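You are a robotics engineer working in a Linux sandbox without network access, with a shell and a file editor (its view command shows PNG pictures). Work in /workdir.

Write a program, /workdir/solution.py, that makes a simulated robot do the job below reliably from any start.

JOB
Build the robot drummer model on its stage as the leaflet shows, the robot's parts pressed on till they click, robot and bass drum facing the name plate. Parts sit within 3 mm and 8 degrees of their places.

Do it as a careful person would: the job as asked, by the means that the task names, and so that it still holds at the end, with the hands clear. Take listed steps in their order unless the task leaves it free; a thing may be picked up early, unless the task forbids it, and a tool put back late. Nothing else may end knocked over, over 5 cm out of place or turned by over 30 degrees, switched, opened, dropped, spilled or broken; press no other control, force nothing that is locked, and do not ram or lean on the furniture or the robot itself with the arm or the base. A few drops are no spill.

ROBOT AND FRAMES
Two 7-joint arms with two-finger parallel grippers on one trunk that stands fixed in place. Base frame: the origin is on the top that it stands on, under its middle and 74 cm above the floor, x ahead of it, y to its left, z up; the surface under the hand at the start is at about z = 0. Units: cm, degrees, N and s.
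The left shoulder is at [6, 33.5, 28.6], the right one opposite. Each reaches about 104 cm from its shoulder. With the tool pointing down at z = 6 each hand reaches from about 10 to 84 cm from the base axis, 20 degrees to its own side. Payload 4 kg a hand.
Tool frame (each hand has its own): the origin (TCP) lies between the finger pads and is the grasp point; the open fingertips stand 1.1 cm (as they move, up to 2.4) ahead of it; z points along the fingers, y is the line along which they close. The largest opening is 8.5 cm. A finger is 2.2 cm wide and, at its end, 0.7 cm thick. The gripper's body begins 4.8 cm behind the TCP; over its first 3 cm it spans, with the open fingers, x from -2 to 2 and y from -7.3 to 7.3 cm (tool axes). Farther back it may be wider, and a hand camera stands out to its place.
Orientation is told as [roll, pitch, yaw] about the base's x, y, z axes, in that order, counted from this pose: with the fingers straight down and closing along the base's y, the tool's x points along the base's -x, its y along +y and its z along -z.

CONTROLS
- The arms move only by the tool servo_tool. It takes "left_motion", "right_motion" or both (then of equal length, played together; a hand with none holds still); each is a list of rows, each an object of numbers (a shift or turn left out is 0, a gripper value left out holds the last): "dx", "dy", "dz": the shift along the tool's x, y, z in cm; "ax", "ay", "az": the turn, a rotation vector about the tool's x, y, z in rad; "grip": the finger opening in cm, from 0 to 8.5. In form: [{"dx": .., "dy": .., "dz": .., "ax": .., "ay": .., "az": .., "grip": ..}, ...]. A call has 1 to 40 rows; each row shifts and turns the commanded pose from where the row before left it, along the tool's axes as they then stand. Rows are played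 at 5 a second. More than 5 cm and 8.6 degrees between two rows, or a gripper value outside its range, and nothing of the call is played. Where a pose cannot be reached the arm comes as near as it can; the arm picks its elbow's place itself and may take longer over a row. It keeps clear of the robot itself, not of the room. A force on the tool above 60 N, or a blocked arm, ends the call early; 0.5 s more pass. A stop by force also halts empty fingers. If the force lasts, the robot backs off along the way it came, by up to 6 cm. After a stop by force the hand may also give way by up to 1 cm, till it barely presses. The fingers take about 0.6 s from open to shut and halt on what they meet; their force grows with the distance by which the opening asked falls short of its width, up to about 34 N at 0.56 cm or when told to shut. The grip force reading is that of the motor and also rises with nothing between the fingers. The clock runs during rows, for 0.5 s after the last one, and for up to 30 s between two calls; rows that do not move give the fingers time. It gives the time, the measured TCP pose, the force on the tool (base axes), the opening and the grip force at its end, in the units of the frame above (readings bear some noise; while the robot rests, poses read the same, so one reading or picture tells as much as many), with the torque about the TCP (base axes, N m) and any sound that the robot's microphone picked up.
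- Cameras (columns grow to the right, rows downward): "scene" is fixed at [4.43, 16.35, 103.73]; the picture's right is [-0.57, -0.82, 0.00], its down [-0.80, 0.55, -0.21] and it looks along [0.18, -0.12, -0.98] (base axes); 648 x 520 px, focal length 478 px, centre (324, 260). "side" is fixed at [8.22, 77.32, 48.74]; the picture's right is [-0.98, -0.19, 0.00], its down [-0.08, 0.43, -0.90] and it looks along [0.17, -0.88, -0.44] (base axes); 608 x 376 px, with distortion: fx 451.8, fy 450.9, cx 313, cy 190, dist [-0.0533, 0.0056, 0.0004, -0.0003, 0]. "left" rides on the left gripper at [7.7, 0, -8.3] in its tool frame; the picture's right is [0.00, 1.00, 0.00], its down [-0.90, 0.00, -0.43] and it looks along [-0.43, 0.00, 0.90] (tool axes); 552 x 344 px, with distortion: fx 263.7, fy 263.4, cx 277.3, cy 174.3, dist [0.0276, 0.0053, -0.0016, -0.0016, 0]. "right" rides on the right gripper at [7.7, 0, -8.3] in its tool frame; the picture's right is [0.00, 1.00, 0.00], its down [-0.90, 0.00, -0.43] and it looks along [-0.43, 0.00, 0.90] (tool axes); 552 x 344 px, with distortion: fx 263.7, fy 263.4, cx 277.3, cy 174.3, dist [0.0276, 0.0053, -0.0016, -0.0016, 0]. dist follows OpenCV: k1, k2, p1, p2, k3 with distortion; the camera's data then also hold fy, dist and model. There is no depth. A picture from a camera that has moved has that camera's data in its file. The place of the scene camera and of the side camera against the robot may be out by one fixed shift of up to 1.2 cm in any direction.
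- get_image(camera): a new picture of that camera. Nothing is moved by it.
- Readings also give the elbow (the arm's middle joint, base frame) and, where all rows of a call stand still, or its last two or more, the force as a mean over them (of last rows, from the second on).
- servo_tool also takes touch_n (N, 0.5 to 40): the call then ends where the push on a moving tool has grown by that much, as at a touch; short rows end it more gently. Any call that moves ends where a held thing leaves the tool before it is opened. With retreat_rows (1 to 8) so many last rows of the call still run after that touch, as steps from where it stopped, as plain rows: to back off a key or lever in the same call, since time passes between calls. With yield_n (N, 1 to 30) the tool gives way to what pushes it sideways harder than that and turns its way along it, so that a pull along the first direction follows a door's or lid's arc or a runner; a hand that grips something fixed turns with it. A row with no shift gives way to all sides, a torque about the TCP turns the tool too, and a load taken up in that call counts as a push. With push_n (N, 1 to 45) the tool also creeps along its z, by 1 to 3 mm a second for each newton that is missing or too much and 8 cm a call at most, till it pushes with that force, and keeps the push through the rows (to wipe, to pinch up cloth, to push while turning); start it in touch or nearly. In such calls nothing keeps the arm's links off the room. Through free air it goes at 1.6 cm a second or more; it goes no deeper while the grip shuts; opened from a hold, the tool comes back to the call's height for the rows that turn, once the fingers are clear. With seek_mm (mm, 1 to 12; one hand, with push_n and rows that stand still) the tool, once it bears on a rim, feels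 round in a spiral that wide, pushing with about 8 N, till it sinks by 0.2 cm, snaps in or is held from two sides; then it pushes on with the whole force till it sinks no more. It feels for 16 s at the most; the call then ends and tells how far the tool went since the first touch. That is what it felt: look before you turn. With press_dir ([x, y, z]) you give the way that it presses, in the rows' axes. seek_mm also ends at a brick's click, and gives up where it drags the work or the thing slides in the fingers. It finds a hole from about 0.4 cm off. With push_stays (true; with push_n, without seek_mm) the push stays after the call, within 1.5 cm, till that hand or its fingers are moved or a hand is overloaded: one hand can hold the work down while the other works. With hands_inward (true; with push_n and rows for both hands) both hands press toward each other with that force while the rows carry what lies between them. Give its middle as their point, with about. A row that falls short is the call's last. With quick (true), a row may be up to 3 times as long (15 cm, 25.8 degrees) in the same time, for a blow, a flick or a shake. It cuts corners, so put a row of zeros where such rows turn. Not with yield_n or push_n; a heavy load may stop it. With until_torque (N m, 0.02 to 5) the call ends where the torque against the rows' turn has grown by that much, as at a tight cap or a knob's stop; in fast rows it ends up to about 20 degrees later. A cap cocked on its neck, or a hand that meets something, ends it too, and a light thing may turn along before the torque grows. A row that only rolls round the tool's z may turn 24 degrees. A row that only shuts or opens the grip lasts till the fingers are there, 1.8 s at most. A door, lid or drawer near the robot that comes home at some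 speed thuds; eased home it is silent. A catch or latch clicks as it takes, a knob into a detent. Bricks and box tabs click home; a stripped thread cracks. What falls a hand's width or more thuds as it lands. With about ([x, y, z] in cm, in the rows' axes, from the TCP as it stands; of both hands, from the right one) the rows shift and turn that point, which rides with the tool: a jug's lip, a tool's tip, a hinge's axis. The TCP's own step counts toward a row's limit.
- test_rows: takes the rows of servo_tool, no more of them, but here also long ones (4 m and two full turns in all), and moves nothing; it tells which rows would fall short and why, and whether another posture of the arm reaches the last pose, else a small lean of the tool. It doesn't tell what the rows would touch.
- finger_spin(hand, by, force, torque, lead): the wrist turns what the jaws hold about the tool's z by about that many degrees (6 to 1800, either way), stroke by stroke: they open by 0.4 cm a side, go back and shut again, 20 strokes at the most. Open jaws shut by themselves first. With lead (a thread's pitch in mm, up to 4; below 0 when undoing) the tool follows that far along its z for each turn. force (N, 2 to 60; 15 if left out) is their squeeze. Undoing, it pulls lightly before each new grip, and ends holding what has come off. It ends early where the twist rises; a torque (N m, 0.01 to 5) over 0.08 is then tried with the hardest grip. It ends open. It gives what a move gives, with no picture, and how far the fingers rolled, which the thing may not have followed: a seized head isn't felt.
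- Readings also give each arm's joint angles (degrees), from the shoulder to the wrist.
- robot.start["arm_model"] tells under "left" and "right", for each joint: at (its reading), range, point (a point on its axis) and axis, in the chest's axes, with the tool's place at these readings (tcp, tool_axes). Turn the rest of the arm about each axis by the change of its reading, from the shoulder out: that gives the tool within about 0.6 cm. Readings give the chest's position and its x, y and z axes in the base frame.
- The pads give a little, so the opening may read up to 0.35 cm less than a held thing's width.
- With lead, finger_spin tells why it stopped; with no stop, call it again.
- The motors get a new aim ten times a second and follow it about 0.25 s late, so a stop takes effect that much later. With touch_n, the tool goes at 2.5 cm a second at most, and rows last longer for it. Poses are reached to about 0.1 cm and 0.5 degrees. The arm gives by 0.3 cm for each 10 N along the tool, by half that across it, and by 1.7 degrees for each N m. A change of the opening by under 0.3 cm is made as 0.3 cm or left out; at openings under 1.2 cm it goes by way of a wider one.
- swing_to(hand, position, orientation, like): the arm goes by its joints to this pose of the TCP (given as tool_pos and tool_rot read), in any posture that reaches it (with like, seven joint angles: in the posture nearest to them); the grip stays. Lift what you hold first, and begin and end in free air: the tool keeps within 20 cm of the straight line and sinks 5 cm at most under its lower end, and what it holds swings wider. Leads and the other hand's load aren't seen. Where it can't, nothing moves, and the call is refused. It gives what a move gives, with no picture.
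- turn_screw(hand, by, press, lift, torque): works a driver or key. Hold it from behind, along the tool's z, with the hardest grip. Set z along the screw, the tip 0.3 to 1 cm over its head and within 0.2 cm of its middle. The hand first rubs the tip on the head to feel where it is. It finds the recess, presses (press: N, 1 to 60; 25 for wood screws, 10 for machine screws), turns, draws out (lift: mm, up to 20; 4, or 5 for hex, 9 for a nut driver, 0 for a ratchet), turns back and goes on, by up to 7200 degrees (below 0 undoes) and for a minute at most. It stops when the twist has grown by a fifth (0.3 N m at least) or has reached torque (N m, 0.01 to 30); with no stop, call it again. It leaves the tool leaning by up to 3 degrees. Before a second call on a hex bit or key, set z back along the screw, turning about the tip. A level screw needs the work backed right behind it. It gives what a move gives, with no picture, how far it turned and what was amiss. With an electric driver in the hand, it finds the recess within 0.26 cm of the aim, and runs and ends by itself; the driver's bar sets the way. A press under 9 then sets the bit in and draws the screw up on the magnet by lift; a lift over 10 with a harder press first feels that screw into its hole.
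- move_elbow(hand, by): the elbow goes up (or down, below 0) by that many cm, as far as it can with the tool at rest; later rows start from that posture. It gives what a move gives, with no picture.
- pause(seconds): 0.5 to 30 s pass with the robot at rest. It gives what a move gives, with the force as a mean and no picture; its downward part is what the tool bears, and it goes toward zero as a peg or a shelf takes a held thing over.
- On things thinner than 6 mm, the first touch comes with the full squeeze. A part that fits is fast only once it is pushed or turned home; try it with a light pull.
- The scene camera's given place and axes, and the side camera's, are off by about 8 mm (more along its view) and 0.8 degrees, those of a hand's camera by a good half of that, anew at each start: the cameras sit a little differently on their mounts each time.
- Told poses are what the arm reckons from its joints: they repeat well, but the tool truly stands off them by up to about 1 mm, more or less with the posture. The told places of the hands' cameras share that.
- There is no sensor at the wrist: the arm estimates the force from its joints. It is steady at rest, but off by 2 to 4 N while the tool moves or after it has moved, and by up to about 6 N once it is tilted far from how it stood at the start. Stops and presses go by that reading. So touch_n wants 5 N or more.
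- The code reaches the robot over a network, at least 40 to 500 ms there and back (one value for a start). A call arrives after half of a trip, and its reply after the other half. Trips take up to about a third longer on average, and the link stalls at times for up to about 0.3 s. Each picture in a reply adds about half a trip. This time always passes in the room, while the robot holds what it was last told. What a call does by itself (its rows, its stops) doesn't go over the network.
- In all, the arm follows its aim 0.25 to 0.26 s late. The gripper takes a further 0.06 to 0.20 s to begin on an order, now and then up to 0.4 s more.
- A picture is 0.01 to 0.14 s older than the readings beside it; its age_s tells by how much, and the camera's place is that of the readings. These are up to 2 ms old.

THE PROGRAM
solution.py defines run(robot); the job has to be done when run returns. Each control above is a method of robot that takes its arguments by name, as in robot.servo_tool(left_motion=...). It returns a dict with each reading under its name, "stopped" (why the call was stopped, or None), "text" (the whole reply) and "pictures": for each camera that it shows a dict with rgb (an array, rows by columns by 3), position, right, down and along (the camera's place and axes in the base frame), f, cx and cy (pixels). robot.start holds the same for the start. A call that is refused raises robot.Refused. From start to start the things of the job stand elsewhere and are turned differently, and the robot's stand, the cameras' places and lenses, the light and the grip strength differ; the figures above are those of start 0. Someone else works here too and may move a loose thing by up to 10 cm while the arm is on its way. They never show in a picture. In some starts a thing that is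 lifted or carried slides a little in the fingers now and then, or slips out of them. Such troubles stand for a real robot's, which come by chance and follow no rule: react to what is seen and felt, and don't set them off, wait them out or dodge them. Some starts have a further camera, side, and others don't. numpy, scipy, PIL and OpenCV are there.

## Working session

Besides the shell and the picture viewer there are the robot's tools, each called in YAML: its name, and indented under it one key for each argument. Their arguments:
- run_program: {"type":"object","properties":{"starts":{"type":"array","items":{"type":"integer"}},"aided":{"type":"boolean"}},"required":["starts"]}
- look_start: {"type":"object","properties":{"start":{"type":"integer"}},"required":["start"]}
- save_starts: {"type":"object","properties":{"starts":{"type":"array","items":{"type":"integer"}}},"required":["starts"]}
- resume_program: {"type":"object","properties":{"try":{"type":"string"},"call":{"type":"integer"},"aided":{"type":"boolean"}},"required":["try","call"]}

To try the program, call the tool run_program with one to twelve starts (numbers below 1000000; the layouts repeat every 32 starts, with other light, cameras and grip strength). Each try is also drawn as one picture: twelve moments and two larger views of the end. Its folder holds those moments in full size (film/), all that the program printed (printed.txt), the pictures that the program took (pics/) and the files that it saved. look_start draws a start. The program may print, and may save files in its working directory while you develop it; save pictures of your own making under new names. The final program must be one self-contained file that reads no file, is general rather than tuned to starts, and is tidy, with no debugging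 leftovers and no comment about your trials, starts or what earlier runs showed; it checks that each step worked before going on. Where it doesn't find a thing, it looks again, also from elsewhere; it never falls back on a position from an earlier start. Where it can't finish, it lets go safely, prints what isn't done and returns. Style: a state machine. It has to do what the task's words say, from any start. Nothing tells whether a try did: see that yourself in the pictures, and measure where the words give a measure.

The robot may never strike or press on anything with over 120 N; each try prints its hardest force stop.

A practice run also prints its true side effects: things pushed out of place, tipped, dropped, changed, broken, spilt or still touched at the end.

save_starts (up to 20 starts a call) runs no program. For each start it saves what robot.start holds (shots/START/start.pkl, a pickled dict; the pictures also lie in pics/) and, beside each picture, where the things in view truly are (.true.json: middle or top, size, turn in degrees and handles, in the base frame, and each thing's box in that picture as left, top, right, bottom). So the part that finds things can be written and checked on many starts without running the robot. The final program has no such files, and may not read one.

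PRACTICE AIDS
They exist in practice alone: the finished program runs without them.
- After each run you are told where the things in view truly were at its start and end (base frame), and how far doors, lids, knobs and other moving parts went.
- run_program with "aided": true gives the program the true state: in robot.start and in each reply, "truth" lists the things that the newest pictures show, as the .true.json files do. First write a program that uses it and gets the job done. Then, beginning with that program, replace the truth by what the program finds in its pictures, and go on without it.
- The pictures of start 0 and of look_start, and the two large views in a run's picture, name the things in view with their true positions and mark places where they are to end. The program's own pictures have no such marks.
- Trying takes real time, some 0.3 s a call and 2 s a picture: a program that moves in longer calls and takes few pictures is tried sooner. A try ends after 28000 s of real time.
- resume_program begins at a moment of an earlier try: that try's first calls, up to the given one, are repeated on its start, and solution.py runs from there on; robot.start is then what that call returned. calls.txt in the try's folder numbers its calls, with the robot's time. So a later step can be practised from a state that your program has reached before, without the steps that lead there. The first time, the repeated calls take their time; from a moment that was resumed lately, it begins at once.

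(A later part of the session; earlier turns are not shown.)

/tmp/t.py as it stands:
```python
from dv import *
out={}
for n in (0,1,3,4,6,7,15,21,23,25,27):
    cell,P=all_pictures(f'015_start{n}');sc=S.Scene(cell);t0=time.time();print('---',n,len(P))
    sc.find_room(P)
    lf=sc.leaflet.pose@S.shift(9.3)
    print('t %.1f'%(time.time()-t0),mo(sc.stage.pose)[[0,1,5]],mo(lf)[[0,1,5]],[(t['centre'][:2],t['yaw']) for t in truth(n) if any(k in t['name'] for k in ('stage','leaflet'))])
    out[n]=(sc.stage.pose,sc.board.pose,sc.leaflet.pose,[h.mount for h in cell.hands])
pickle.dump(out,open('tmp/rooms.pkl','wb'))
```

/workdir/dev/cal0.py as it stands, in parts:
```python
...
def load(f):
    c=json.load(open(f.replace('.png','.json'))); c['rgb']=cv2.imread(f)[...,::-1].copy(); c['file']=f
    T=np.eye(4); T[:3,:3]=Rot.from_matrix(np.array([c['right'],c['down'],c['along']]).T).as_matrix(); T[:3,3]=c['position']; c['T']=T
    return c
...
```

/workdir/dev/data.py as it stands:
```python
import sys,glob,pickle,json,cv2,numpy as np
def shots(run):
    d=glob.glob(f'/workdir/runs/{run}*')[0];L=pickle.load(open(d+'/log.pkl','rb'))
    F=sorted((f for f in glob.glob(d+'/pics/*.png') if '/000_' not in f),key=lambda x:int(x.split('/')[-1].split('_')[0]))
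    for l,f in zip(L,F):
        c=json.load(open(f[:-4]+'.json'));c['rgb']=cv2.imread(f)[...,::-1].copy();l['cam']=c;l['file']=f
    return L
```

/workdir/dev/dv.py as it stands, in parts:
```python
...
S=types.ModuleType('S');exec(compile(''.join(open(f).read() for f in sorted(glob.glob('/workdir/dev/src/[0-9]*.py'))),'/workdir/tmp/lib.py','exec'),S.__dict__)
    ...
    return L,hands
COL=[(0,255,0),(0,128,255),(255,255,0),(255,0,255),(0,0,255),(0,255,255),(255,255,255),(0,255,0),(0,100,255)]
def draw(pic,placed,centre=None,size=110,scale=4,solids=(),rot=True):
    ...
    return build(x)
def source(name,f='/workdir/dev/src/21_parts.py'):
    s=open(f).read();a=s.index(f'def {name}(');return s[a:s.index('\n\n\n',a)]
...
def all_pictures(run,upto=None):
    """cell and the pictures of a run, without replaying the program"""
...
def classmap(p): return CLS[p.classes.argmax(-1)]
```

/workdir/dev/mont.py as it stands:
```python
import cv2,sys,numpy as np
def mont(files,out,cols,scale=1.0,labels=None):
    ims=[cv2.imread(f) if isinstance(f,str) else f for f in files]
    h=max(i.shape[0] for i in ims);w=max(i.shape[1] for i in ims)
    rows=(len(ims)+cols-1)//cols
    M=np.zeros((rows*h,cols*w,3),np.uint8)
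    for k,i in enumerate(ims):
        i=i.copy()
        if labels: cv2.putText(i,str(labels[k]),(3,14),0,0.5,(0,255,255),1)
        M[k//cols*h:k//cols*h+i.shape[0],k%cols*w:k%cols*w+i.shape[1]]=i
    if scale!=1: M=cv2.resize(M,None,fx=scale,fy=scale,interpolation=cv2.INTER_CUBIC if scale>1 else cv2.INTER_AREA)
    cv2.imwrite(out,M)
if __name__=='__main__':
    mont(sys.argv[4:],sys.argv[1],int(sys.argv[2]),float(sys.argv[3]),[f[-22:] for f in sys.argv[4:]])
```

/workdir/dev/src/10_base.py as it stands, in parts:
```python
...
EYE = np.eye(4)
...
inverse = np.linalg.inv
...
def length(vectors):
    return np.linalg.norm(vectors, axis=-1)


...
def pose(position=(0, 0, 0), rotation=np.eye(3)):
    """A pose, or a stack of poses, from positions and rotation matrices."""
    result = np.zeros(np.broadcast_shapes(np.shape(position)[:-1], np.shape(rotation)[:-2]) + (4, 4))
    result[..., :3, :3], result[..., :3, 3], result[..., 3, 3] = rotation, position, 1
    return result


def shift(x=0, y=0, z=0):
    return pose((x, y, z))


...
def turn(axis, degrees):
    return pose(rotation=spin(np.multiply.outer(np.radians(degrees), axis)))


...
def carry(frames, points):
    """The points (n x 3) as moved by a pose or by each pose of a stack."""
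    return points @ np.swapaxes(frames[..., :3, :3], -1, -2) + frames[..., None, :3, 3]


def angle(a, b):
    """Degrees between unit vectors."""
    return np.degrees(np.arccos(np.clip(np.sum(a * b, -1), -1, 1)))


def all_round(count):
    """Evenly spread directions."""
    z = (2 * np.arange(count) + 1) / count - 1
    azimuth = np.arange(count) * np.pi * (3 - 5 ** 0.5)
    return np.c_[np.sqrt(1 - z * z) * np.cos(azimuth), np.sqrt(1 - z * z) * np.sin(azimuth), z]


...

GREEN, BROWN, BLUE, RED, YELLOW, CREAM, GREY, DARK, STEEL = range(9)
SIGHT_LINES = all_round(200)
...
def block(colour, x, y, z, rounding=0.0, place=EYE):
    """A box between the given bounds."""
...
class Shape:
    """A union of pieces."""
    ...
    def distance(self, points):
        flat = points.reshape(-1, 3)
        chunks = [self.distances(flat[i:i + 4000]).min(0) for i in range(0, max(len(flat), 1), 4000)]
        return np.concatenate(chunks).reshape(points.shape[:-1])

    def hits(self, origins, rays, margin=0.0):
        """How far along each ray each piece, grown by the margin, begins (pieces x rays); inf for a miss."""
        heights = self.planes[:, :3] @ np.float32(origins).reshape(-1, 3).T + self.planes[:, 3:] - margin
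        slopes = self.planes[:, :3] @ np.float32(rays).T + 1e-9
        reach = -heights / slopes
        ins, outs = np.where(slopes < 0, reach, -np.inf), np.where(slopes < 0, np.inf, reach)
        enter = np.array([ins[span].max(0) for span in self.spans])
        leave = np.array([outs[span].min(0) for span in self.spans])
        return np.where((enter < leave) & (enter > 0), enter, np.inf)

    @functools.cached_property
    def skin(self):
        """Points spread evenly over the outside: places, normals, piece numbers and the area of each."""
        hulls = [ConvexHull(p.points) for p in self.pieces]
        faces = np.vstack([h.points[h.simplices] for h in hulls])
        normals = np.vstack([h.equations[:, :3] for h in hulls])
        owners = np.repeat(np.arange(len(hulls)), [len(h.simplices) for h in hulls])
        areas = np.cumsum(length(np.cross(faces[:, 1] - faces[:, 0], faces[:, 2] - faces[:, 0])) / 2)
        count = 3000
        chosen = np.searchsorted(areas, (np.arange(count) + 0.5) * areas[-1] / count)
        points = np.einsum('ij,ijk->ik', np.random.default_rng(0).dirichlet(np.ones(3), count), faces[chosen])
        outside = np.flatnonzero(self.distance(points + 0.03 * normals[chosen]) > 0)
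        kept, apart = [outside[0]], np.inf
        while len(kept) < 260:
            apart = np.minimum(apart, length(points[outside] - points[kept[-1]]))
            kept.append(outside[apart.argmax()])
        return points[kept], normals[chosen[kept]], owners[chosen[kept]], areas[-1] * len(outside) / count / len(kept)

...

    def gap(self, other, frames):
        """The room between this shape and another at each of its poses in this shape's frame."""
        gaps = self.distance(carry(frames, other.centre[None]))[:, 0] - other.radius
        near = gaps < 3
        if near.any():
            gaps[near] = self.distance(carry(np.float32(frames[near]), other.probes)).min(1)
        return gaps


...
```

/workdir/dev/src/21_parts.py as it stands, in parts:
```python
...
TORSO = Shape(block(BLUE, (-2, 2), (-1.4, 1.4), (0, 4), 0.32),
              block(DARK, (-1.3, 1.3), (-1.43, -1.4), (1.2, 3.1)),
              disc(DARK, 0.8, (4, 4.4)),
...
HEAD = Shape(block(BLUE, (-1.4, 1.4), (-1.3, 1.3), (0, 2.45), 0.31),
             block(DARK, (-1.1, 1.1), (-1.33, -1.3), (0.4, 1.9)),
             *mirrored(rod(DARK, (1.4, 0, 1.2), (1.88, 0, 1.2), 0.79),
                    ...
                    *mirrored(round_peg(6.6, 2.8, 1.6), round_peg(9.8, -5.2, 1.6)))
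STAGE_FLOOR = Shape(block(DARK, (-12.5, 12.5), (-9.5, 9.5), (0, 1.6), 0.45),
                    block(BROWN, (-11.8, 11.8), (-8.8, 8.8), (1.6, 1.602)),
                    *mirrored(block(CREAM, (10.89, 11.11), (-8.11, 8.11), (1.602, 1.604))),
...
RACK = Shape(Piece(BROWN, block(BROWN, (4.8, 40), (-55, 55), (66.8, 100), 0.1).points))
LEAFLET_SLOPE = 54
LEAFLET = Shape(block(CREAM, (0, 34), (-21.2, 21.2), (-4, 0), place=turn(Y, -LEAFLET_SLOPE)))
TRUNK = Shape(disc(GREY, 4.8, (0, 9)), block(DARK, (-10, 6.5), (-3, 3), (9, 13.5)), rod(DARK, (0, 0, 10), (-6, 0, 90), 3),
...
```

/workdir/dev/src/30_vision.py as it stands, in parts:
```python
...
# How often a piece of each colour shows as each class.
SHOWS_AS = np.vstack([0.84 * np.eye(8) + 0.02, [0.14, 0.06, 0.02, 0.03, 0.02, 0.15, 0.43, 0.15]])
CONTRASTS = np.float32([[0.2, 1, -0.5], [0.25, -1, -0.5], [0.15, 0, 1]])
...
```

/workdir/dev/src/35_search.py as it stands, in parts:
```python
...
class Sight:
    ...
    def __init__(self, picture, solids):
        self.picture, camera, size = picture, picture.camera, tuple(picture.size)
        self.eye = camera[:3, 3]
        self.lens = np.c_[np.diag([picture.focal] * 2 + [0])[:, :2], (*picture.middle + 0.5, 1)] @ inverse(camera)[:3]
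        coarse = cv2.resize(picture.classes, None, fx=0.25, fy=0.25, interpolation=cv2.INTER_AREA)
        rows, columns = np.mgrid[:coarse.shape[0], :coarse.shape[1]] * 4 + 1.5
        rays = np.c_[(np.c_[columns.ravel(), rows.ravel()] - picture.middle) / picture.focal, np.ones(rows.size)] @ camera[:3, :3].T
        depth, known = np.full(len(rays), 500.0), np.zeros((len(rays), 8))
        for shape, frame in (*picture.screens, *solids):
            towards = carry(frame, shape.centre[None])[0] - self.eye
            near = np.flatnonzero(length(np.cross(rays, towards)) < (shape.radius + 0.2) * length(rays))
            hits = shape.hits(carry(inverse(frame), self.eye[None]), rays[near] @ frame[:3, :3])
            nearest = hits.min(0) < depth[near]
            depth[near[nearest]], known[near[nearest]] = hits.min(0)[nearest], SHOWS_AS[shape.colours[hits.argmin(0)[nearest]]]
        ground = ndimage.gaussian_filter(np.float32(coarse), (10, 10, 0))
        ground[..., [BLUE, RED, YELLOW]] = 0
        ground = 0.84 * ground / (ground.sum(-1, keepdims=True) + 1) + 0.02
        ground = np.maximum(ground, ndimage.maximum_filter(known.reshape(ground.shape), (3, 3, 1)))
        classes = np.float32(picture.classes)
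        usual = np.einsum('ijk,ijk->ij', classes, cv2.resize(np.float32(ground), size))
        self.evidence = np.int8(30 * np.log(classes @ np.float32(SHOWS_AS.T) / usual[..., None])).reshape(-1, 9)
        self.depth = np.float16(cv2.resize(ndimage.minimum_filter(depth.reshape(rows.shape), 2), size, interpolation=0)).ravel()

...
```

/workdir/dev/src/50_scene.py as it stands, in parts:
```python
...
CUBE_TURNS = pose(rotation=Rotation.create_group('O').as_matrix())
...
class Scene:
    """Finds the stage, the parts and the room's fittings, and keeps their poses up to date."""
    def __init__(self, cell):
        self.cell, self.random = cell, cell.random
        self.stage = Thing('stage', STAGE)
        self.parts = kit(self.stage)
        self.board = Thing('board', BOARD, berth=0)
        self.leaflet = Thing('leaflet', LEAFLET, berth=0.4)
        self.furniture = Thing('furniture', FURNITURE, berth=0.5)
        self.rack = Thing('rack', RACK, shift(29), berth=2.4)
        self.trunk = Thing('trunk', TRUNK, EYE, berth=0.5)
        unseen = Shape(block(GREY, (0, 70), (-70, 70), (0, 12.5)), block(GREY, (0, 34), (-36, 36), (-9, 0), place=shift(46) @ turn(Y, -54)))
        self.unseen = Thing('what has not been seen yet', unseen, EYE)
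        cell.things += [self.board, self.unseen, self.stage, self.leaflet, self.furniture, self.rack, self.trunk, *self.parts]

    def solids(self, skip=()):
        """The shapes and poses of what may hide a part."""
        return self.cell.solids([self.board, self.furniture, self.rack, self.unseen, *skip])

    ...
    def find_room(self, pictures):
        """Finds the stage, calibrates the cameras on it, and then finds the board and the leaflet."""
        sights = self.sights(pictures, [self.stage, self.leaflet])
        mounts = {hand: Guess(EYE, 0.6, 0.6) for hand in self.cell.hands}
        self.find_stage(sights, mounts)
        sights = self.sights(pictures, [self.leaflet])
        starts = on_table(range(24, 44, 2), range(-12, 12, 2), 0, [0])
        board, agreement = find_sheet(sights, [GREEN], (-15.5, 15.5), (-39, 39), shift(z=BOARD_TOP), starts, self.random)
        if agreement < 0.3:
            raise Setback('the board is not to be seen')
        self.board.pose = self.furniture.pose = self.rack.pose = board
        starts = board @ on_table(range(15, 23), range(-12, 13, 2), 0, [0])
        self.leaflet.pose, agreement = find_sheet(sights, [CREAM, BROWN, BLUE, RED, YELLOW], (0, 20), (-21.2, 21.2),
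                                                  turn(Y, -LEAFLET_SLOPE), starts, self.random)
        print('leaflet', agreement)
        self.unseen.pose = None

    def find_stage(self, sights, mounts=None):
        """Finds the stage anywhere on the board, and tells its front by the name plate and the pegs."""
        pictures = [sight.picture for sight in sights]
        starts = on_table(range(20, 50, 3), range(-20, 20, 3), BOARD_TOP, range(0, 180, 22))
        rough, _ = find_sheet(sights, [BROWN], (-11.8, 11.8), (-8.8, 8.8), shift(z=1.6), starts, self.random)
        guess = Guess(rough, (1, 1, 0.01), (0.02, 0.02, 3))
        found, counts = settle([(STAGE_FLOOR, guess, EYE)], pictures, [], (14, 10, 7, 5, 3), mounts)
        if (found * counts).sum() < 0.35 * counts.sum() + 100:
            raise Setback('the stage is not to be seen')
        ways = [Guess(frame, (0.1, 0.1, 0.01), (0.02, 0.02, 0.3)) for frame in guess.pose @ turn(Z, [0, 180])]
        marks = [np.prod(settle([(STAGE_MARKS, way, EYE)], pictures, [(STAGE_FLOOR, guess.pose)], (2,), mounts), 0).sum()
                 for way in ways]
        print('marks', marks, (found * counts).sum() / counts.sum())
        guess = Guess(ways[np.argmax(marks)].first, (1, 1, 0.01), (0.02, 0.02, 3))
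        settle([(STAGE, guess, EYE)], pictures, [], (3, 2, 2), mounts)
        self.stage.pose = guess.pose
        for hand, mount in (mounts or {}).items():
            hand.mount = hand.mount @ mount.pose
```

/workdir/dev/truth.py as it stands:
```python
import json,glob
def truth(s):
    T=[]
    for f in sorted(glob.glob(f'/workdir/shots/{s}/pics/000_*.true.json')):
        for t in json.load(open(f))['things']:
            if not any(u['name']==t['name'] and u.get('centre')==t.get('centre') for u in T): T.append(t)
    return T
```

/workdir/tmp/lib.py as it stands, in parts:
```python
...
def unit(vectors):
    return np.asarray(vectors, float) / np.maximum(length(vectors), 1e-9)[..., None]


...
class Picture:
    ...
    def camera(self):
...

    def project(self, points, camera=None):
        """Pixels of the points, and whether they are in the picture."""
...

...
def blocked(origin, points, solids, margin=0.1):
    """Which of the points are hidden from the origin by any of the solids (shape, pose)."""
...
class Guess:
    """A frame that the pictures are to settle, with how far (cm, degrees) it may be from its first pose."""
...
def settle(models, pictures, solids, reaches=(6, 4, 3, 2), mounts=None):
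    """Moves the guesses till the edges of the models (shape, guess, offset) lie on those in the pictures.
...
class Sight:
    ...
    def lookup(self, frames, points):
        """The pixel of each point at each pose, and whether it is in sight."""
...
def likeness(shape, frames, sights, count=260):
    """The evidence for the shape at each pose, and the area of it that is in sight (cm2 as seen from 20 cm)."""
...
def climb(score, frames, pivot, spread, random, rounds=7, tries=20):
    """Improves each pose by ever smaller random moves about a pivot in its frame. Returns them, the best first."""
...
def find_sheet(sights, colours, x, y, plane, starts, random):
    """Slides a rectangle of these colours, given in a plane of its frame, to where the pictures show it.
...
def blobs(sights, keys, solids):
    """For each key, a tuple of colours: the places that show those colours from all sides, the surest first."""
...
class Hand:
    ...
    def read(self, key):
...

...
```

```bash
cd /workdir; python3 - <<'E'
p='dev/src/21_parts.py';s=open(p).read()
s=s.replace("LEAFLET_SLOPE = 54\nLEAFLET = Shape(block(CREAM, (0, 34), (-21.2, 21.2), (-4, 0), place=turn(Y, -LEAFLET_SLOPE)))",
"LEAFLET_PLANE = turn(Y, -54)\nLEAFLET, LEAFLET_FACE = (Shape(block(CREAM, (0, 34), (-21, 21), (-depth, 0), place=LEAFLET_PLANE)) for depth in (4, 0.05))")
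open(p,'w').write(s)
p='dev/src/50_scene.py';s=open(p).read()
a=s.index("        self.leaflet.pose, agreement");b=s.index("        self.unseen.pose = None")
s=s[:a]+'''        leaflet, _ = find_sheet(sights, [CREAM, BROWN, BLUE, RED, YELLOW], (0, 20), (-21, 21), LEAFLET_PLANE, starts, self.random)
        guess = Guess(leaflet, (1, 1, 0.01), (0.02, 0.02, 3))
        settle([(LEAFLET_FACE, guess, EYE)], pictures, self.solids([self.leaflet]), (10, 6, 4, 3))
        self.leaflet.pose = guess.pose
'''+s[b:]
s=s.replace("        print('marks', marks, (found * counts).sum() / counts.sum())\n","")
s=s.replace("place=shift(46) @ turn(Y, -54)","place=shift(46) @ LEAFLET_PLANE")
s+='''
    def headroom(self, shape, frames):
        """How far a shape at each pose is above what it could rest on."""
        supports = [thing for thing in (self.board, self.leaflet) if thing.pose is not None]
        gaps = [thing.shape.distance(carry(np.float32(inverse(thing.pose) @ frames), shape.tips)).min(1) for thing in supports]
        gaps.append(STAGE_SLAB.distance(carry(np.float32(inverse(self.stage.pose) @ frames), shape.tips)).min(1))
        return np.min(gaps, 0)

    def fit(self, kind, seed, sights):
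        """The resting pose of a kind of part that best explains the sights around a seed point, and its score."""
        shape, random = kind.shape, self.random
        sights = [sight for sight in sights if sight.lookup(EYE, seed[None])[1][0]]
        sights = sorted(sights, key=lambda sight: length(sight.eye - seed))[:7]

        def dropped(frames):
            frames = frames.copy()
            frames[:, 2, 3] -= np.clip(self.headroom(shape, frames), -3, 8)
            return frames

        def score(count):
            return lambda frames: likeness(shape, frames, sights, count)[0] - 25 * np.abs(self.headroom(shape, frames))

        count = 900
        leans = np.concatenate([np.tile(EYE, (count // 3, 1, 1)), CUBE_TURNS[random.integers(24, size=count // 3)],
                                pose(rotation=Rotation.random(count // 3, random_state=random).as_matrix())])
        keyed = shape.skin[0][np.isin(shape.colours[shape.skin[2]], kind.key)]
        frames = pose(seed) @ turn(Z, random.uniform(0, 360, count)) @ leans @ pose(-0.8 * random.choice(keyed, count) - 0.2 * keyed.mean(0))
        frames = dropped(frames)
        frames = frames[np.argsort(-likeness(shape, frames, sights, 50)[0])[:10]]
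        frames, scores = climb(score(70), frames, shape.centre, (0.6, 0.6, 0.6, 20, 20, 20), random, rounds=5, tries=16)
        flips = dropped(frames[0] @ pose(shape.centre) @ CUBE_TURNS @ pose(-shape.centre))
        frames = np.concatenate([frames[:3], flips[np.argsort(-score(70)(flips))[:6]]])
        frames, scores = climb(score(90), frames, shape.centre, (0.5, 0.5, 0.5, 14, 14, 14), random, rounds=5, tries=16)
        frames, scores = climb(score(260), frames[:3], shape.centre, (0.2, 0.2, 0.2, 6, 6, 6), random, rounds=5, tries=16)
        return frames[0], scores[0], likeness(shape, frames[:1], sights)[1][0]
'''
open(p,'w').write(s)
p='dev/src/10_base.py';s=open(p).read()
s=s.replace('''    def gap(self, other, frames):''','''    @functools.cached_property
    def tips(self):
        """The outermost points."""
        points = np.vstack([p.points for p in self.pieces])
        return np.float32(points[np.unique((points @ all_round(70).T).argmax(0))])

    def gap(self, other, frames):''')
open(p,'w').write(s)
p='dev/src/21_parts.py';s=open(p).read()
s=s.replace("STAGE_FLOOR = Shape(block(DARK, (-12.5, 12.5), (-9.5, 9.5), (0, 1.6), 0.45),\n","STAGE_SLAB = Shape(block(DARK, (-12.5, 12.5), (-9.5, 9.5), (0, 1.6), 0.45))\nSTAGE_FLOOR = Shape(*STAGE_SLAB.pieces,\n")
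open(p,'w').write(s)
E
dev/py /tmp/t.py
cat >> dev/dv.py <<'E'
NAMES={'legs':'seated robot legs','torso':'robot torso','right arm':'robot arm','left arm':'robot arm','head':'robot head','snare drum':'model snare drum','floor tom':'model floor tom','bass drum':'model bass drum','large tom':'large model tom','small tom':'small model tom',"large cymbal's stand":'model cymbal stand',"small cymbal's stand":'model cymbal stand','large cymbal':'large model cymbal','small cymbal':'small model cymbal'}
def room(n):
    cell,P=all_pictures(f'015_start{n}');sc=S.Scene(cell);st,bo,le,m=pickle.load(open('/workdir/tmp/rooms.pkl','rb'))[n]
    sc.stage.pose,sc.leaflet.pose,sc.unseen.pose=st,le,None;sc.board.pose=sc.furniture.pose=sc.rack.pose=bo
    for h,k in zip(cell.hands,m): h.mount=k
    return cell,sc,P
def versus(part,T,tr):
    c=S.carry(T,part.shape.centre[None])[0];ts=[t for t in tr if t['name']==NAMES[part.name]]
    if not ts: return 'no truth',False
    t=min(ts,key=lambda t:S.length(c-t['centre']));d=S.length(c-t['centre']);tilt=S.angle(T[:3,2],S.Z);yaw=np.degrees(np.arctan2(T[1,0],T[0,0]))
    dy=0 if part.kind.is_round else (yaw-t['yaw']+180)%360-180
    return 'd %.2f tilt %3.0f/%3.0f dyaw %4.0f'%(d,tilt,t['tilt'],dy),d<.7 and abs(tilt-t['tilt'])<12 and (abs(dy)<12 or t['tilt']>40)
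E
cat > /tmp/t2.py <<'E'
from dv import *
n=int(sys.argv[1]);cell,sc,P=room(n);tr=truth(n);t0=time.time()
sights=sc.sights(P);print(time.time()-t0)
seeds=S.blobs(sights,{p.kind.key for p in sc.parts},[(t.shape,t.pose) for t in (sc.stage,sc.leaflet,sc.board,sc.furniture,sc.trunk)]);print(time.time()-t0)
near=lambda s:min(tr,key=lambda t:S.length(s-t['centre']))
for k,v in seeds.items(): print(k,[(near(s)['name'][-9:],round(float(S.length(s-near(s)['centre'])),1)) for s in v])
for kind in dict.fromkeys(p.kind for p in sc.parts):
    part=[p for p in sc.parts if p.kind is kind][0];R=[sc.fit(kind,s,sights) for s in seeds[kind.key]];R.sort(key=lambda r:-r[1])
    print(part.name,'%.0f'%(time.time()-t0),versus(part,R[0][0],tr),[(near(S.carry(r[0],kind.shape.centre[None])[0])['name'][-9:],int(r[1]),round(float(r[1]/r[2]),1)) for r in R[:5]])
E
dev/py /tmp/t2.py 0; dev/py /tmp/t2.py 25
```

```text
--- 0 18
t 3.5 [ 37.34  -2.52 -90.  ] [63.38 -4.24 -1.33] [([37.3, -2.5], -90.0), ([63.4, -4.2], -91.0)]
--- 1 18
t 3.3 [ 37.31  -2.5  -90.02] [62.03 -4.56  2.89] [([37.3, -2.5], -90.0), ([62.1, -4.4], -87.0)]
--- 3 18
t 3.1 [39.06  2.89 96.37] [62.2   0.45 -0.52] [([39.1, 2.9], 96.0), ([62.3, 0.4], -91.0)]
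--- 4 18
t 3.3 [ 37.29   2.43 -90.09] [60.93  4.71 -0.18] [([37.3, 2.5], -90.0), ([61.0, 4.7], -90.0)]
--- 6 18
t 3.0 [39.49 -3.74 89.78] [63.54 -3.28  0.14] [([39.5, -3.7], 90.0), ([63.6, -3.2], -90.0)]
--- 7 18
t 2.9 [ 37.27  -2.53 -90.14] [63.1  -2.61 -0.14] [([37.3, -2.5], -90.0), ([63.2, -2.5], -90.0)]
--- 15 18
t 2.9 [ 37.28  -2.49 -89.87] [62.53 -5.23 -2.41] [([37.3, -2.5], -90.0), ([62.6, -5.3], -93.0)]
--- 21 18
t 2.8 [ 37.4   -7.52 -89.98] [63.57 -0.21  1.17] [([37.3, -7.5], -90.0), ([63.5, -0.2], -89.0)]
--- 23 18
t 2.8 [ 37.28  -2.56 -90.05] [63.1 -2.5  0. ] [([37.3, -2.5], -90.0), ([63.2, -2.5], -90.0)]
--- 25 18
t 2.7 [ 37.27   2.45 -90.1 ] [63.08  2.43 -0.19] [([37.3, 2.5], -90.0), ([63.2, 2.5], -90.0)]
--- 27 18
t 2.8 [ 37.31  -2.42 -89.8 ] [63.16 -2.34  0.21] [([37.3, -2.5], -90.0)]
0.9305684566497803
1.0532610416412354
(7,) [('model tom', 1.8), ('robot arm', 3.9), ('obot head', 1.9), ('bot torso', 1.7), ('bot torso', 3.7), ('bot torso', 3.3), ('obot head', 1.8), ('obot legs', 2.9), ('bal stand', 0.4), ('bal stand', 0.3), ('bal stand', 13.4), ('r leaflet', 13.0), ('r leaflet', 10.2), ('bal stand', 9.8)]
(2,) [('bot torso', 1.3), ('obot legs', 1.9), ('obot legs', 1.7), ('robot arm', 2.6), ('bot torso', 2.0), ('robot arm', 2.8), ('obot head', 1.6), ('robot arm', 0.7), ('robot arm', 1.6), ('r leaflet', 10.6), ('obot legs', 2.9), ('bot torso', 2.8), ('obot legs', 3.8), ('bot torso', 4.9)]
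(4,) [('el cymbal', 0.7), ('el cymbal', 1.9), ('el cymbal', 2.0), ('bal stand', 11.0), ('obot legs', 3.1), ('el cymbal', 2.2), ('r leaflet', 9.7), ('bal stand', 7.1), ('r leaflet', 7.9), ('robot arm', 2.1), ('r leaflet', 12.7), ('bal stand', 10.3), ('robot arm', 1.9), ('r leaflet', 12.9)]
(3, 5) [('bass drum', 2.2), ('floor tom', 1.1), ('bass drum', 2.3), ('floor tom', 2.3), ('bass drum', 3.1), ('model tom', 0.9), ('r leaflet', 12.2), ('nare drum', 2.7), ('bass drum', 3.4), ('model tom', 0.9), ('robot arm', 1.9), ('nare drum', 2.8), ('floor tom', 5.4), ('model tom', 3.1)]
legs 2 ('d 0.17 tilt   2/  0 dyaw    2', np.True_) [('obot legs', 83, 2.7), ('obot legs', 74, 2.4), ('obot legs', 70, 2.7), ('obot legs', 50, 2.5), ('bot torso', 35, 1.1)]
torso 2 ('d 0.28 tilt   6/  0 dyaw  178', False) [('bot torso', 88, 2.2), ('bot torso', 86, 2.3), ('bot torso', 84, 2.2), ('bot torso', 76, 2.1), ('obot legs', 53, 2.0)]
right arm 2 ('d 0.91 tilt  50/ 90 dyaw   91', np.False_) [('robot arm', 27, 2.3), ('robot arm', 24, 2.5), ('bot torso', 21, 2.1), ('obot legs', 18, 2.2), ('bot torso', 17, 1.6)]
head 3 ('d 23.49 tilt 144/ 21 dyaw   91', np.False_) [('bot torso', 44, 2.2), ('bot torso', 39, 2.3), ('bot torso', 39, 2.4), ('bot torso', 39, 2.4), ('obot head', 32, 2.1)]
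snare drum 3 ('d 24.56 tilt  86/  0 dyaw    0', np.False_) [('bass drum', 46, 0.8), ('bass drum', 42, 0.7), ('bass drum', 39, 0.5), ('bass drum', 37, 0.6), ('floor tom', 36, 0.7)]
floor tom 4 ('d 0.24 tilt   4/  0 dyaw    0', True) [('floor tom', 60, 1.2), ('bass drum', 58, 1.0), ('floor tom', 58, 1.2), ('bass drum', 57, 1.0), ('bass drum', 57, 0.9)]
bass drum 5 ('d 0.24 tilt   3/  0 dyaw    1', np.True_) [('bass drum', 114, 1.1), ('bass drum', 87, 0.9), ('bass drum', 64, 0.7), ('bass drum', 33, 0.4), ('floor tom', -14, -0.3)]
large tom 5 ('d 26.20 tilt  83/  0 dyaw    0', np.False_) [('bass drum', 48, 1.0), ('bass drum', 45, 1.0), ('bass drum', 43, 1.1), ('bass drum', 42, 1.1), ('floor tom', 42, 1.1)]
small tom 6 ('d 30.41 tilt  75/  0 dyaw    0', np.False_) [('bass drum', 25, 0.9), ('bass drum', 24, 0.9), ('bass drum', 24, 0.9), ('floor tom', 23, 1.1), ('bass drum', 22, 1.0)]
large cymbal's stand 6 ('d 0.12 tilt   3/  0 dyaw    0', True) [('bal stand', 23, 0.5), ('bal stand', 7, 0.3), ('obot head', 4, 0.3), ('obot head', 4, 0.3), ('bot torso', 3, 0.2)]
large cymbal 6 ('d 0.19 tilt   1/  0 dyaw    0', True) [('el cymbal', 62, 2.8), ('el cymbal', 60, 2.7), ('el cymbal', 60, 2.8), ('el cymbal', 45, 1.6), ('obot legs', 7, 0.5)]
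small cymbal 7 ('d 0.18 tilt   2/  0 dyaw    0', True) [('el cymbal', 57, 3.1), ('el cymbal', 48, 3.3), ('el cymbal', 47, 3.4), ('el cymbal', 44, 3.2), ('obot legs', 17, 1.3)]
0.8968954086303711
1.0028433799743652
(7,) [('robot arm', 1.6), ('nare drum', 2.9), ('bal stand', 1.8), ('obot head', 1.7), ('obot legs', 2.5), ('bal stand', 0.5), ('nare drum', 1.8), ('bot torso', 1.1), ('bot torso', 3.5), ('bal stand', 4.3), ('bot torso', 3.9), ('bal stand', 6.3), ('obot head', 1.5), ('bal stand', 11.3)]
(2,) [('obot legs', 1.4), ('bot torso', 1.4), ('obot head', 0.4), ('bot torso', 2.0), ('robot arm', 3.0), ('robot arm', 2.5), ('obot legs', 2.9), ('obot legs', 3.3), ('obot legs', 2.3), ('robot arm', 0.8), ('bal stand', 11.8), ('bal stand', 4.2), ('bot torso', 5.8), ('bot torso', 2.6)]
(4,) [('el cymbal', 1.8), ('el cymbal', 0.7), ('el cymbal', 1.4), ('bal stand', 7.9), ('obot legs', 3.2), ('robot arm', 1.5), ('robot arm', 1.6), ('bal stand', 3.7), ('bot torso', 12.6), ('r leaflet', 8.7), ('bal stand', 4.3), ('bal stand', 12.5), ('el cymbal', 5.4), ('bot torso', 1.8)]
(3, 5) [('bass drum', 2.2), ('floor tom', 1.8), ('bass drum', 2.1), ('floor tom', 2.2), ('nare drum', 1.1), ('model tom', 1.3), ('model tom', 1.2), ('bass drum', 2.5), ('bass drum', 2.6), ('model tom', 1.8), ('robot arm', 2.4), ('floor tom', 2.9), ('nare drum', 4.4), ('floor tom', 6.7)]
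legs 2 ('d 0.11 tilt   1/  0 dyaw   -1', np.True_) [('obot legs', 108, 2.7), ('obot legs', 106, 2.6), ('obot legs', 104, 2.6), ('obot legs', 65, 2.5), ('bot torso', 36, 0.8)]
torso 2 ('d 0.09 tilt   3/  0 dyaw -179', False) [('bot torso', 109, 2.3), ('bot torso', 109, 2.3), ('bot torso', 108, 2.2), ('bot torso', 106, 2.2), ('obot legs', 68, 1.8)]
right arm 3 ('d 0.26 tilt  82/ 90 dyaw   48', True) [('robot arm', 36, 2.6), ('robot arm', 36, 2.7), ('bot torso', 25, 1.9), ('bot torso', 24, 1.8), ('bot torso', 23, 1.9)]
head 3 ('d 18.66 tilt 163/  0 dyaw    7', np.False_) [('bot torso', 51, 2.2), ('bot torso', 50, 2.2), ('bot torso', 49, 2.2), ('obot head', 48, 2.5), ('bot torso', 45, 2.1)]
snare drum 3 ('d 28.06 tilt 145/ 77 dyaw    0', np.False_) [('bass drum', 35, 0.7), ('bass drum', 35, 0.7), ('bass drum', 35, 0.6), ('bass drum', 33, 0.6), ('floor tom', 28, 0.9)]
floor tom 4 ('d 12.27 tilt  95/  0 dyaw    0', np.False_) [('bass drum', 55, 0.9), ('bass drum', 55, 0.9), ('floor tom', 53, 1.6), ('bass drum', 51, 1.0), ('bass drum', 49, 1.0)]
bass drum 4 ('d 0.15 tilt   5/  0 dyaw    0', np.True_) [('bass drum', 122, 1.1), ('bass drum', 120, 1.3), ('bass drum', 111, 1.2), ('bass drum', 109, 1.0), ('floor tom', 0, -0.0)]
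large tom 5 ('d 22.89 tilt 104/  0 dyaw    0', np.False_) [('bass drum', 38, 1.1), ('model tom', 37, 1.0), ('model tom', 37, 0.9), ('bass drum', 36, 1.1), ('floor tom', 36, 1.5)]
small tom 5 ('d 0.13 tilt   3/  0 dyaw    0', True) [('model tom', 26, 0.8), ('model tom', 21, 1.0), ('model tom', 21, 1.0), ('bass drum', 19, 1.0), ('bass drum', 18, 0.9)]
large cymbal's stand 6 ('d 0.15 tilt   1/  0 dyaw    0', True) [('bal stand', 23, 0.6), ('bal stand', 8, 0.3), ('nare drum', 5, 0.3), ('bal stand', 5, 0.2), ('nare drum', 2, 0.3)]
large cymbal 6 ('d 23.33 tilt  19/  0 dyaw    0', np.False_) [('el cymbal', 78, 2.0), ('el cymbal', 73, 3.0), ('el cymbal', 66, 3.0), ('el cymbal', 63, 2.9), ('obot legs', 6, 0.4)]
small cymbal 7 ('d 0.07 tilt   3/  0 dyaw    0', True) [('el cymbal', 102, 3.5), ('el cymbal', 62, 3.3), ('el cymbal', 53, 2.8), ('el cymbal', 49, 3.2), ('obot legs', 24, 1.1)]
```

```bash
cd /workdir; cat > /tmp/t.py <<'E'
from dv import *
ims=[]
for n in (0,4,25):
    cell,sc,P=room(n);tr=truth(n)
    for name,sh in (('robot torso',S.TORSO),('robot head',S.HEAD)):
        t=[t for t in tr if t['name']==name][0];c=np.array(t['centre']);f=S.turn(S.Z,t['yaw'])[:3,1]*-1
        ps=[p for p in P if p.project(c[None])[1][0] and not S.blocked(p.camera[:3,3],c[None],p.screens)[0]]
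        ps.sort(key=lambda p:-S.unit(p.camera[:3,3]-c)@f)
        for p in (ps[0],ps[-1]):
            uv=p.project(c[None])[0][0];M=np.array([[3,0,3*(35-uv[0])],[0,3,3*(35-uv[1])]],float)
            ims+=[cv2.warpAffine(i,M,(210,210),flags=cv2.INTER_CUBIC if k==0 else 0) for k,i in enumerate((p.rgb[...,::-1].copy(),classmap(p)))]
mont(ims,'tmp/a.png',8)
E
dev/py /tmp/t.py
```

```text
(no output)
```

View /workdir/tmp/a.png

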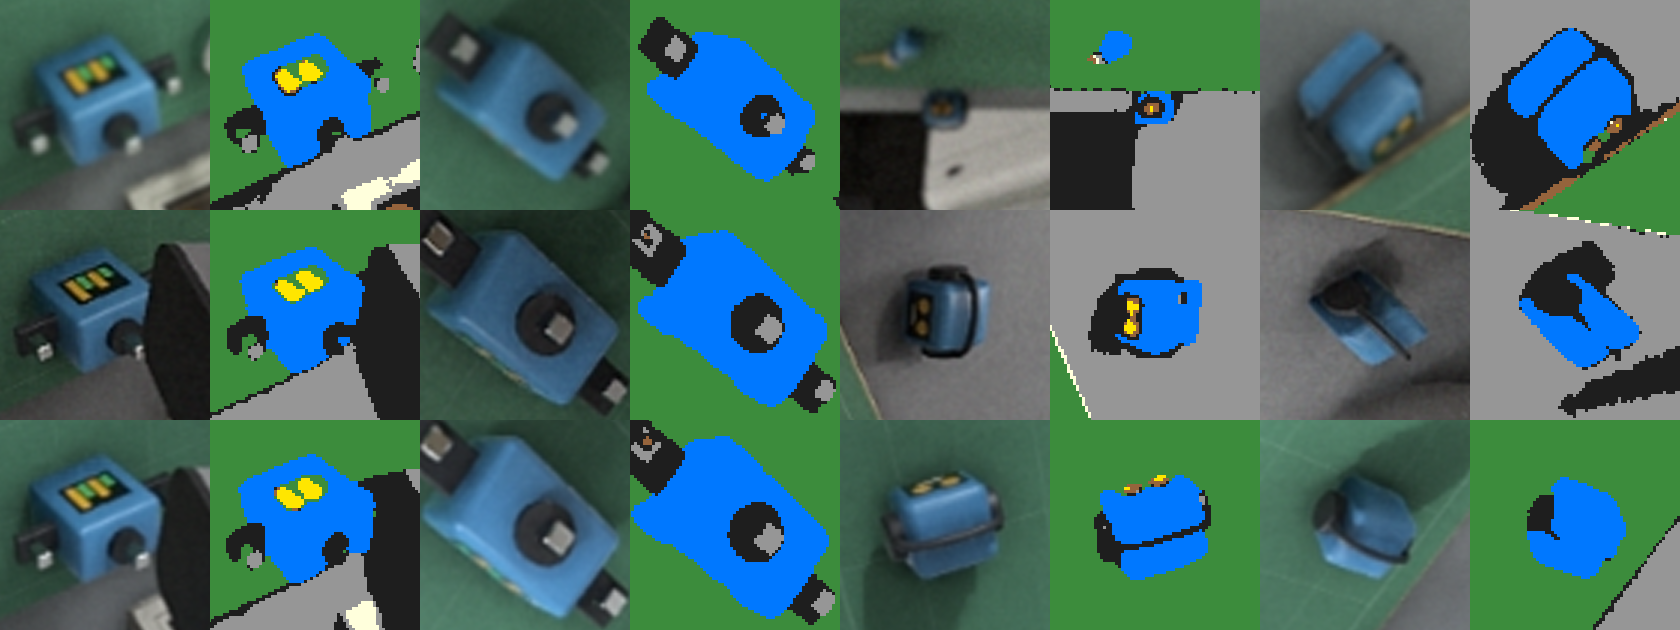

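```bash
cd /workdir; python3 - <<'E'
def sub(p,a,b,n=1):
    s=open(p).read();assert a in s,(p,a);open(p,'w').write(s.replace(a,b))
B='dev/src/10_base.py'
sub(B,"GREEN, BROWN, BLUE, RED, YELLOW, CREAM, GREY, DARK, STEEL = range(9)","GREEN, BROWN, BLUE, RED, YELLOW, CREAM, GREY, DARK, STEEL, PANEL = range(10)")
sub(B,"outside = np.flatnonzero(self.distance(points + 0.03 * normals[chosen]) > 0)","""lifted = points + 0.06 * normals[chosen]
        outside = np.flatnonzero((self.distance(lifted) > 0) & (self.hits(lifted, -normals[chosen]).argmin(0) == owners[chosen]))""")
sub('dev/src/30_vision.py',"[0.14, 0.06, 0.02, 0.03, 0.02, 0.15, 0.43, 0.15]])","[0.14, 0.06, 0.02, 0.03, 0.02, 0.15, 0.43, 0.15],\n                      [0.2, 0.08, 0.04, 0.01, 0.3, 0.02, 0.03, 0.32]])")
sub('dev/src/35_search.py',".reshape(-1, 9)",".reshape(-1, len(SHOWS_AS))")
sub('dev/src/21_parts.py',"block(DARK, (-1.3, 1.3), (-1.43, -1.4), (1.2, 3.1))","block(PANEL, (-1.3, 1.3), (-1.43, -1.4), (1.2, 3.1))")
sub('dev/src/21_parts.py',"block(DARK, (-1.1, 1.1), (-1.33, -1.3), (0.4, 1.9))","block(PANEL, (-1.1, 1.1), (-1.33, -1.3), (0.4, 1.9))")
sub('dev/dv.py',"(0,100,255)]","(0,100,255),(255,0,255)]")
p='dev/src/50_scene.py';s=open(p).read()
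s+='''
    def find_parts(self, parts, pictures):
        """Looks for these parts wherever the pictures show something that the known things do not explain."""
        for part in parts:
            part.pose = None
        sights = self.sights(pictures)
        known = self.cell.solids([self.unseen])
        seeds = blobs(sights, {part.kind.key for part in parts}, known)
        kinds = sorted({part.kind for part in parts}, key=lambda kind: -kind.shape.skin[3])
        found = [(*self.fit(kind, seed, sights), kind) for kind in kinds for seed in seeds[kind.key]]
        for frame, score, area, kind in sorted(found, key=lambda entry: -entry[1]):
            wanting = [part for part in parts if part.kind is kind and part.pose is None]
            if wanting and score > 0.2 * area and self.is_free(kind.shape, frame):
                wanting[0].pose = frame
                wanting[0].info = (score, area, *self.refine(wanting[0], pictures))

    def is_free(self, shape, frame):
        """Whether no other part takes up this place."""
        return all(np.mean(part.shape.distance(carry(inverse(part.pose) @ frame, shape.skin[0])) < 0.2) < 0.12
                   and np.mean(shape.distance(carry(inverse(frame) @ part.pose, part.shape.skin[0])) < 0.2) < 0.12
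                   for part in self.parts if part.pose is not None)

    def refine(self, part, pictures, reaches=(5, 3, 2)):
        """Fits a part's edges to the pictures. Returns the share of them that were found, and their number."""
        guess = Guess(part.pose, 0.5, (10, 10, 0.1 if part.kind.is_round else 10))
        found, counts = settle([(part.shape, guess, EYE)], pictures, self.solids([part]), reaches)
        part.pose = guess.pose
        return (found * counts).sum() / (counts.sum() + 1), counts.sum()
'''
open(p,'w').write(s)
E
cat > /tmp/t2.py <<'E'
from dv import *
for n in map(int,sys.argv[1:]):
    cell,sc,P=room(n);tr=truth(n);t0=time.time()
    sc.find_parts(sc.parts,P);print('--',n,'%.0f s'%(time.time()-t0),' '.join('%.2f'%p.info[2] for p in sc.parts if p.pose is not None))
    for p in sc.parts:
        if p.pose is None: print('   MISSING',p.name);continue
        t,ok=versus(p,p.pose,tr)
        if not ok or p.info[2]<.45: print('   ',p.name,t,np.array(p.info),'' if ok else 'BAD')
E
dev/py /tmp/t2.py 0 1 3 4 6 7 > /tmp/o1 & dev/py /tmp/t2.py 15 21 23 25 27 > /tmp/o2; wait; cat /tmp/o1 /tmp/o2
```

```text
-- 0 11 s 0.68 0.71 0.63 0.68 0.59 0.37 0.44 0.61 0.37 0.33 0.42 0.42 0.86 0.93
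    right arm d 1.00 tilt  23/ 90 dyaw   91 [ 28.53  12.12   0.63 337.  ] BAD
    snare drum d 0.08 tilt   0/  0 dyaw    0 [  65.37   60.62    0.37 1290.  ] 
    floor tom d 0.07 tilt   1/  0 dyaw    0 [ 73.22  47.84   0.44 747.  ] 
    large tom d 0.07 tilt   1/  0 dyaw    0 [ 40.05  32.04   0.37 634.  ] 
    small tom d 0.15 tilt   7/  0 dyaw    0 [ 11.4   16.21   0.33 492.  ] 
    large cymbal's stand d 0.17 tilt   0/  0 dyaw    0 [ 26.26  45.51   0.42 961.  ] 
    small cymbal's stand d 0.16 tilt   0/  0 dyaw    0 [  8.65  22.75   0.42 425.  ] 
-- 1 10 s 0.72 0.77 0.66 0.61 0.73 0.49 0.49 0.69 0.45 0.47 0.50 0.48 0.87 0.98
    right arm d 1.03 tilt  11/ 90 dyaw   92 [ 26.43  11.82   0.66 331.  ] BAD
    left arm d 1.10 tilt   8/ 90 dyaw   93 [ 20.41   9.53   0.61 314.  ] BAD
-- 3 11 s 0.71 0.72 0.77 0.78 0.69 0.36 0.51 0.62 0.42 0.42 0.50 0.10 0.87 0.92
    snare drum d 0.05 tilt   0/  0 dyaw    0 [ 52.41  43.73   0.36 725.  ] 
    large tom d 0.05 tilt   0/  0 dyaw    0 [ 38.08  27.44   0.42 532.  ] 
    small tom d 0.15 tilt   2/  0 dyaw    0 [ 23.14  17.43   0.42 516.  ] 
    small cymbal's stand d 22.47 tilt  92/  0 dyaw    0 [  7.32  19.74   0.1  621.  ] BAD
-- 4 10 s 0.73 0.80 0.78 0.80 0.71 0.48 0.54 0.65 0.19 0.20 0.52 0.51 0.67 0.94
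    torso d 0.11 tilt   0/  0 dyaw -180 [104.5   48.81   0.8  727.  ] BAD
    large tom d 0.60 tilt  68/ 90 dyaw    0 [ 13.05  11.46   0.19 196.  ] BAD
    small tom d 29.70 tilt 149/174 dyaw    0 [ 4.02  4.6   0.2  58.  ] BAD
-- 6 10 s 0.70 0.78 0.67 0.85 0.46 0.33 0.44 0.63 0.36 0.41 0.43 0.41 0.95 0.91
    torso d 0.09 tilt   1/  0 dyaw -180 [109.36  47.41   0.78 699.  ] BAD
    right arm d 0.94 tilt  22/ 90 dyaw   92 [ 36.73  15.48   0.67 471.  ] BAD
    head d 0.34 tilt  87/  0 dyaw   82 [ 20.53  10.19   0.46 206.  ] BAD
    snare drum d 0.17 tilt   1/  0 dyaw    0 [ 14.55  25.65   0.33 585.  ] 
    floor tom d 0.03 tilt   0/  0 dyaw    0 [ 68.13  45.13   0.44 696.  ] 
    large tom d 0.09 tilt   2/  0 dyaw    0 [ 38.22  29.03   0.36 578.  ] 
    small tom d 0.09 tilt   4/  0 dyaw    0 [  2.94   4.09   0.41 152.  ] 
    large cymbal's stand d 0.15 tilt   0/  0 dyaw    0 [  9.22  18.63   0.43 415.  ] 
    small cymbal's stand d 0.07 tilt   0/  0 dyaw    0 [  5.68  21.79   0.41 442.  ] 
-- 7 10 s 0.70 0.74 0.78 0.66 0.80 0.32 0.49 0.62 0.42 0.48 0.44 0.45 0.96 0.98
    left arm d 1.05 tilt  20/ 99 dyaw  127 [ 19.25   9.34   0.66 277.  ] BAD
    snare drum d 0.11 tilt  80/ 79 dyaw    0 [ 17.31  23.94   0.32 549.  ] 
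    large tom d 0.12 tilt   1/  0 dyaw    0 [ 41.3   32.32   0.42 604.  ] 
    large cymbal's stand d 0.08 tilt   0/  0 dyaw    0 [ 10.9   30.71   0.44 708.  ] 
-- 15 11 s 0.70 0.75 0.80 0.78 0.74 0.35 0.51 0.67 0.44 0.41 0.48 0.48 0.80 0.96
    snare drum d 0.14 tilt   0/  0 dyaw    0 [  5.46  11.81   0.35 288.  ] 
    large tom d 0.05 tilt   2/  0 dyaw    0 [ 37.68  28.46   0.44 531.  ] 
    small tom d 0.09 tilt  91/ 90 dyaw    0 [  5.16  19.05   0.41 490.  ] 
-- 21 10 s 0.75 0.74 0.79 0.77 0.79 0.32 0.46 0.59 0.38 0.42 0.45 0.16 0.98 0.57
    snare drum d 0.18 tilt   0/  0 dyaw    0 [ 13.29  25.54   0.32 605.  ] 
    large tom d 0.14 tilt   0/  0 dyaw    0 [ 34.09  28.59   0.38 595.  ] 
    small tom d 0.14 tilt   1/  0 dyaw    0 [  37.86   28.88    0.42 1011.  ] 
    small cymbal's stand d 4.72 tilt 101/  0 dyaw    0 [  4.14  19.41   0.16 501.  ] BAD
-- 23 11 s 0.74 0.70 0.76 0.62 0.73 0.38 0.52 0.68 0.44 0.41 0.54 0.52 0.92 0.88
    left arm d 1.17 tilt  16/ 95 dyaw -112 [ 16.06   8.24   0.62 265.  ] BAD
    snare drum d 0.13 tilt   1/  0 dyaw    0 [ 11.43  33.83   0.38 676.  ] 
    large tom d 0.06 tilt   1/  0 dyaw    0 [ 46.19  32.78   0.44 639.  ] 
    small tom d 0.08 tilt   0/  0 dyaw    0 [ 20.63  27.71   0.41 712.  ] 
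-- 25 11 s 0.74 0.74 0.79 0.67 0.79 0.34 0.53 0.65 0.44 0.47 0.51 0.14 0.90 0.96
    left arm d 1.06 tilt  14/ 90 dyaw   92 [ 22.01   9.48   0.67 278.  ] BAD
    snare drum d 0.18 tilt  77/ 77 dyaw    0 [ 18.24  21.08   0.34 534.  ] 
    large tom d 0.10 tilt   0/  0 dyaw    0 [ 43.25  29.86   0.44 577.  ] 
    small cymbal's stand d 5.35 tilt  92/ 46 dyaw    0 [  8.82  25.96   0.14 754.  ] BAD
-- 27 10 s 0.75 0.81 0.79 0.82 0.86 0.47 0.52 0.67 0.46 0.41 0.49 0.11 0.85 0.97
    torso d 0.20 tilt   0/  0 dyaw -180 [106.4   47.     0.81 693.  ] BAD
    small tom d 0.07 tilt   2/  0 dyaw    0 [ 14.25  15.81   0.41 504.  ] 
    small cymbal's stand d 6.10 tilt  90/ 40 dyaw    0 [  9.54  26.92   0.11 736.  ] BAD
```

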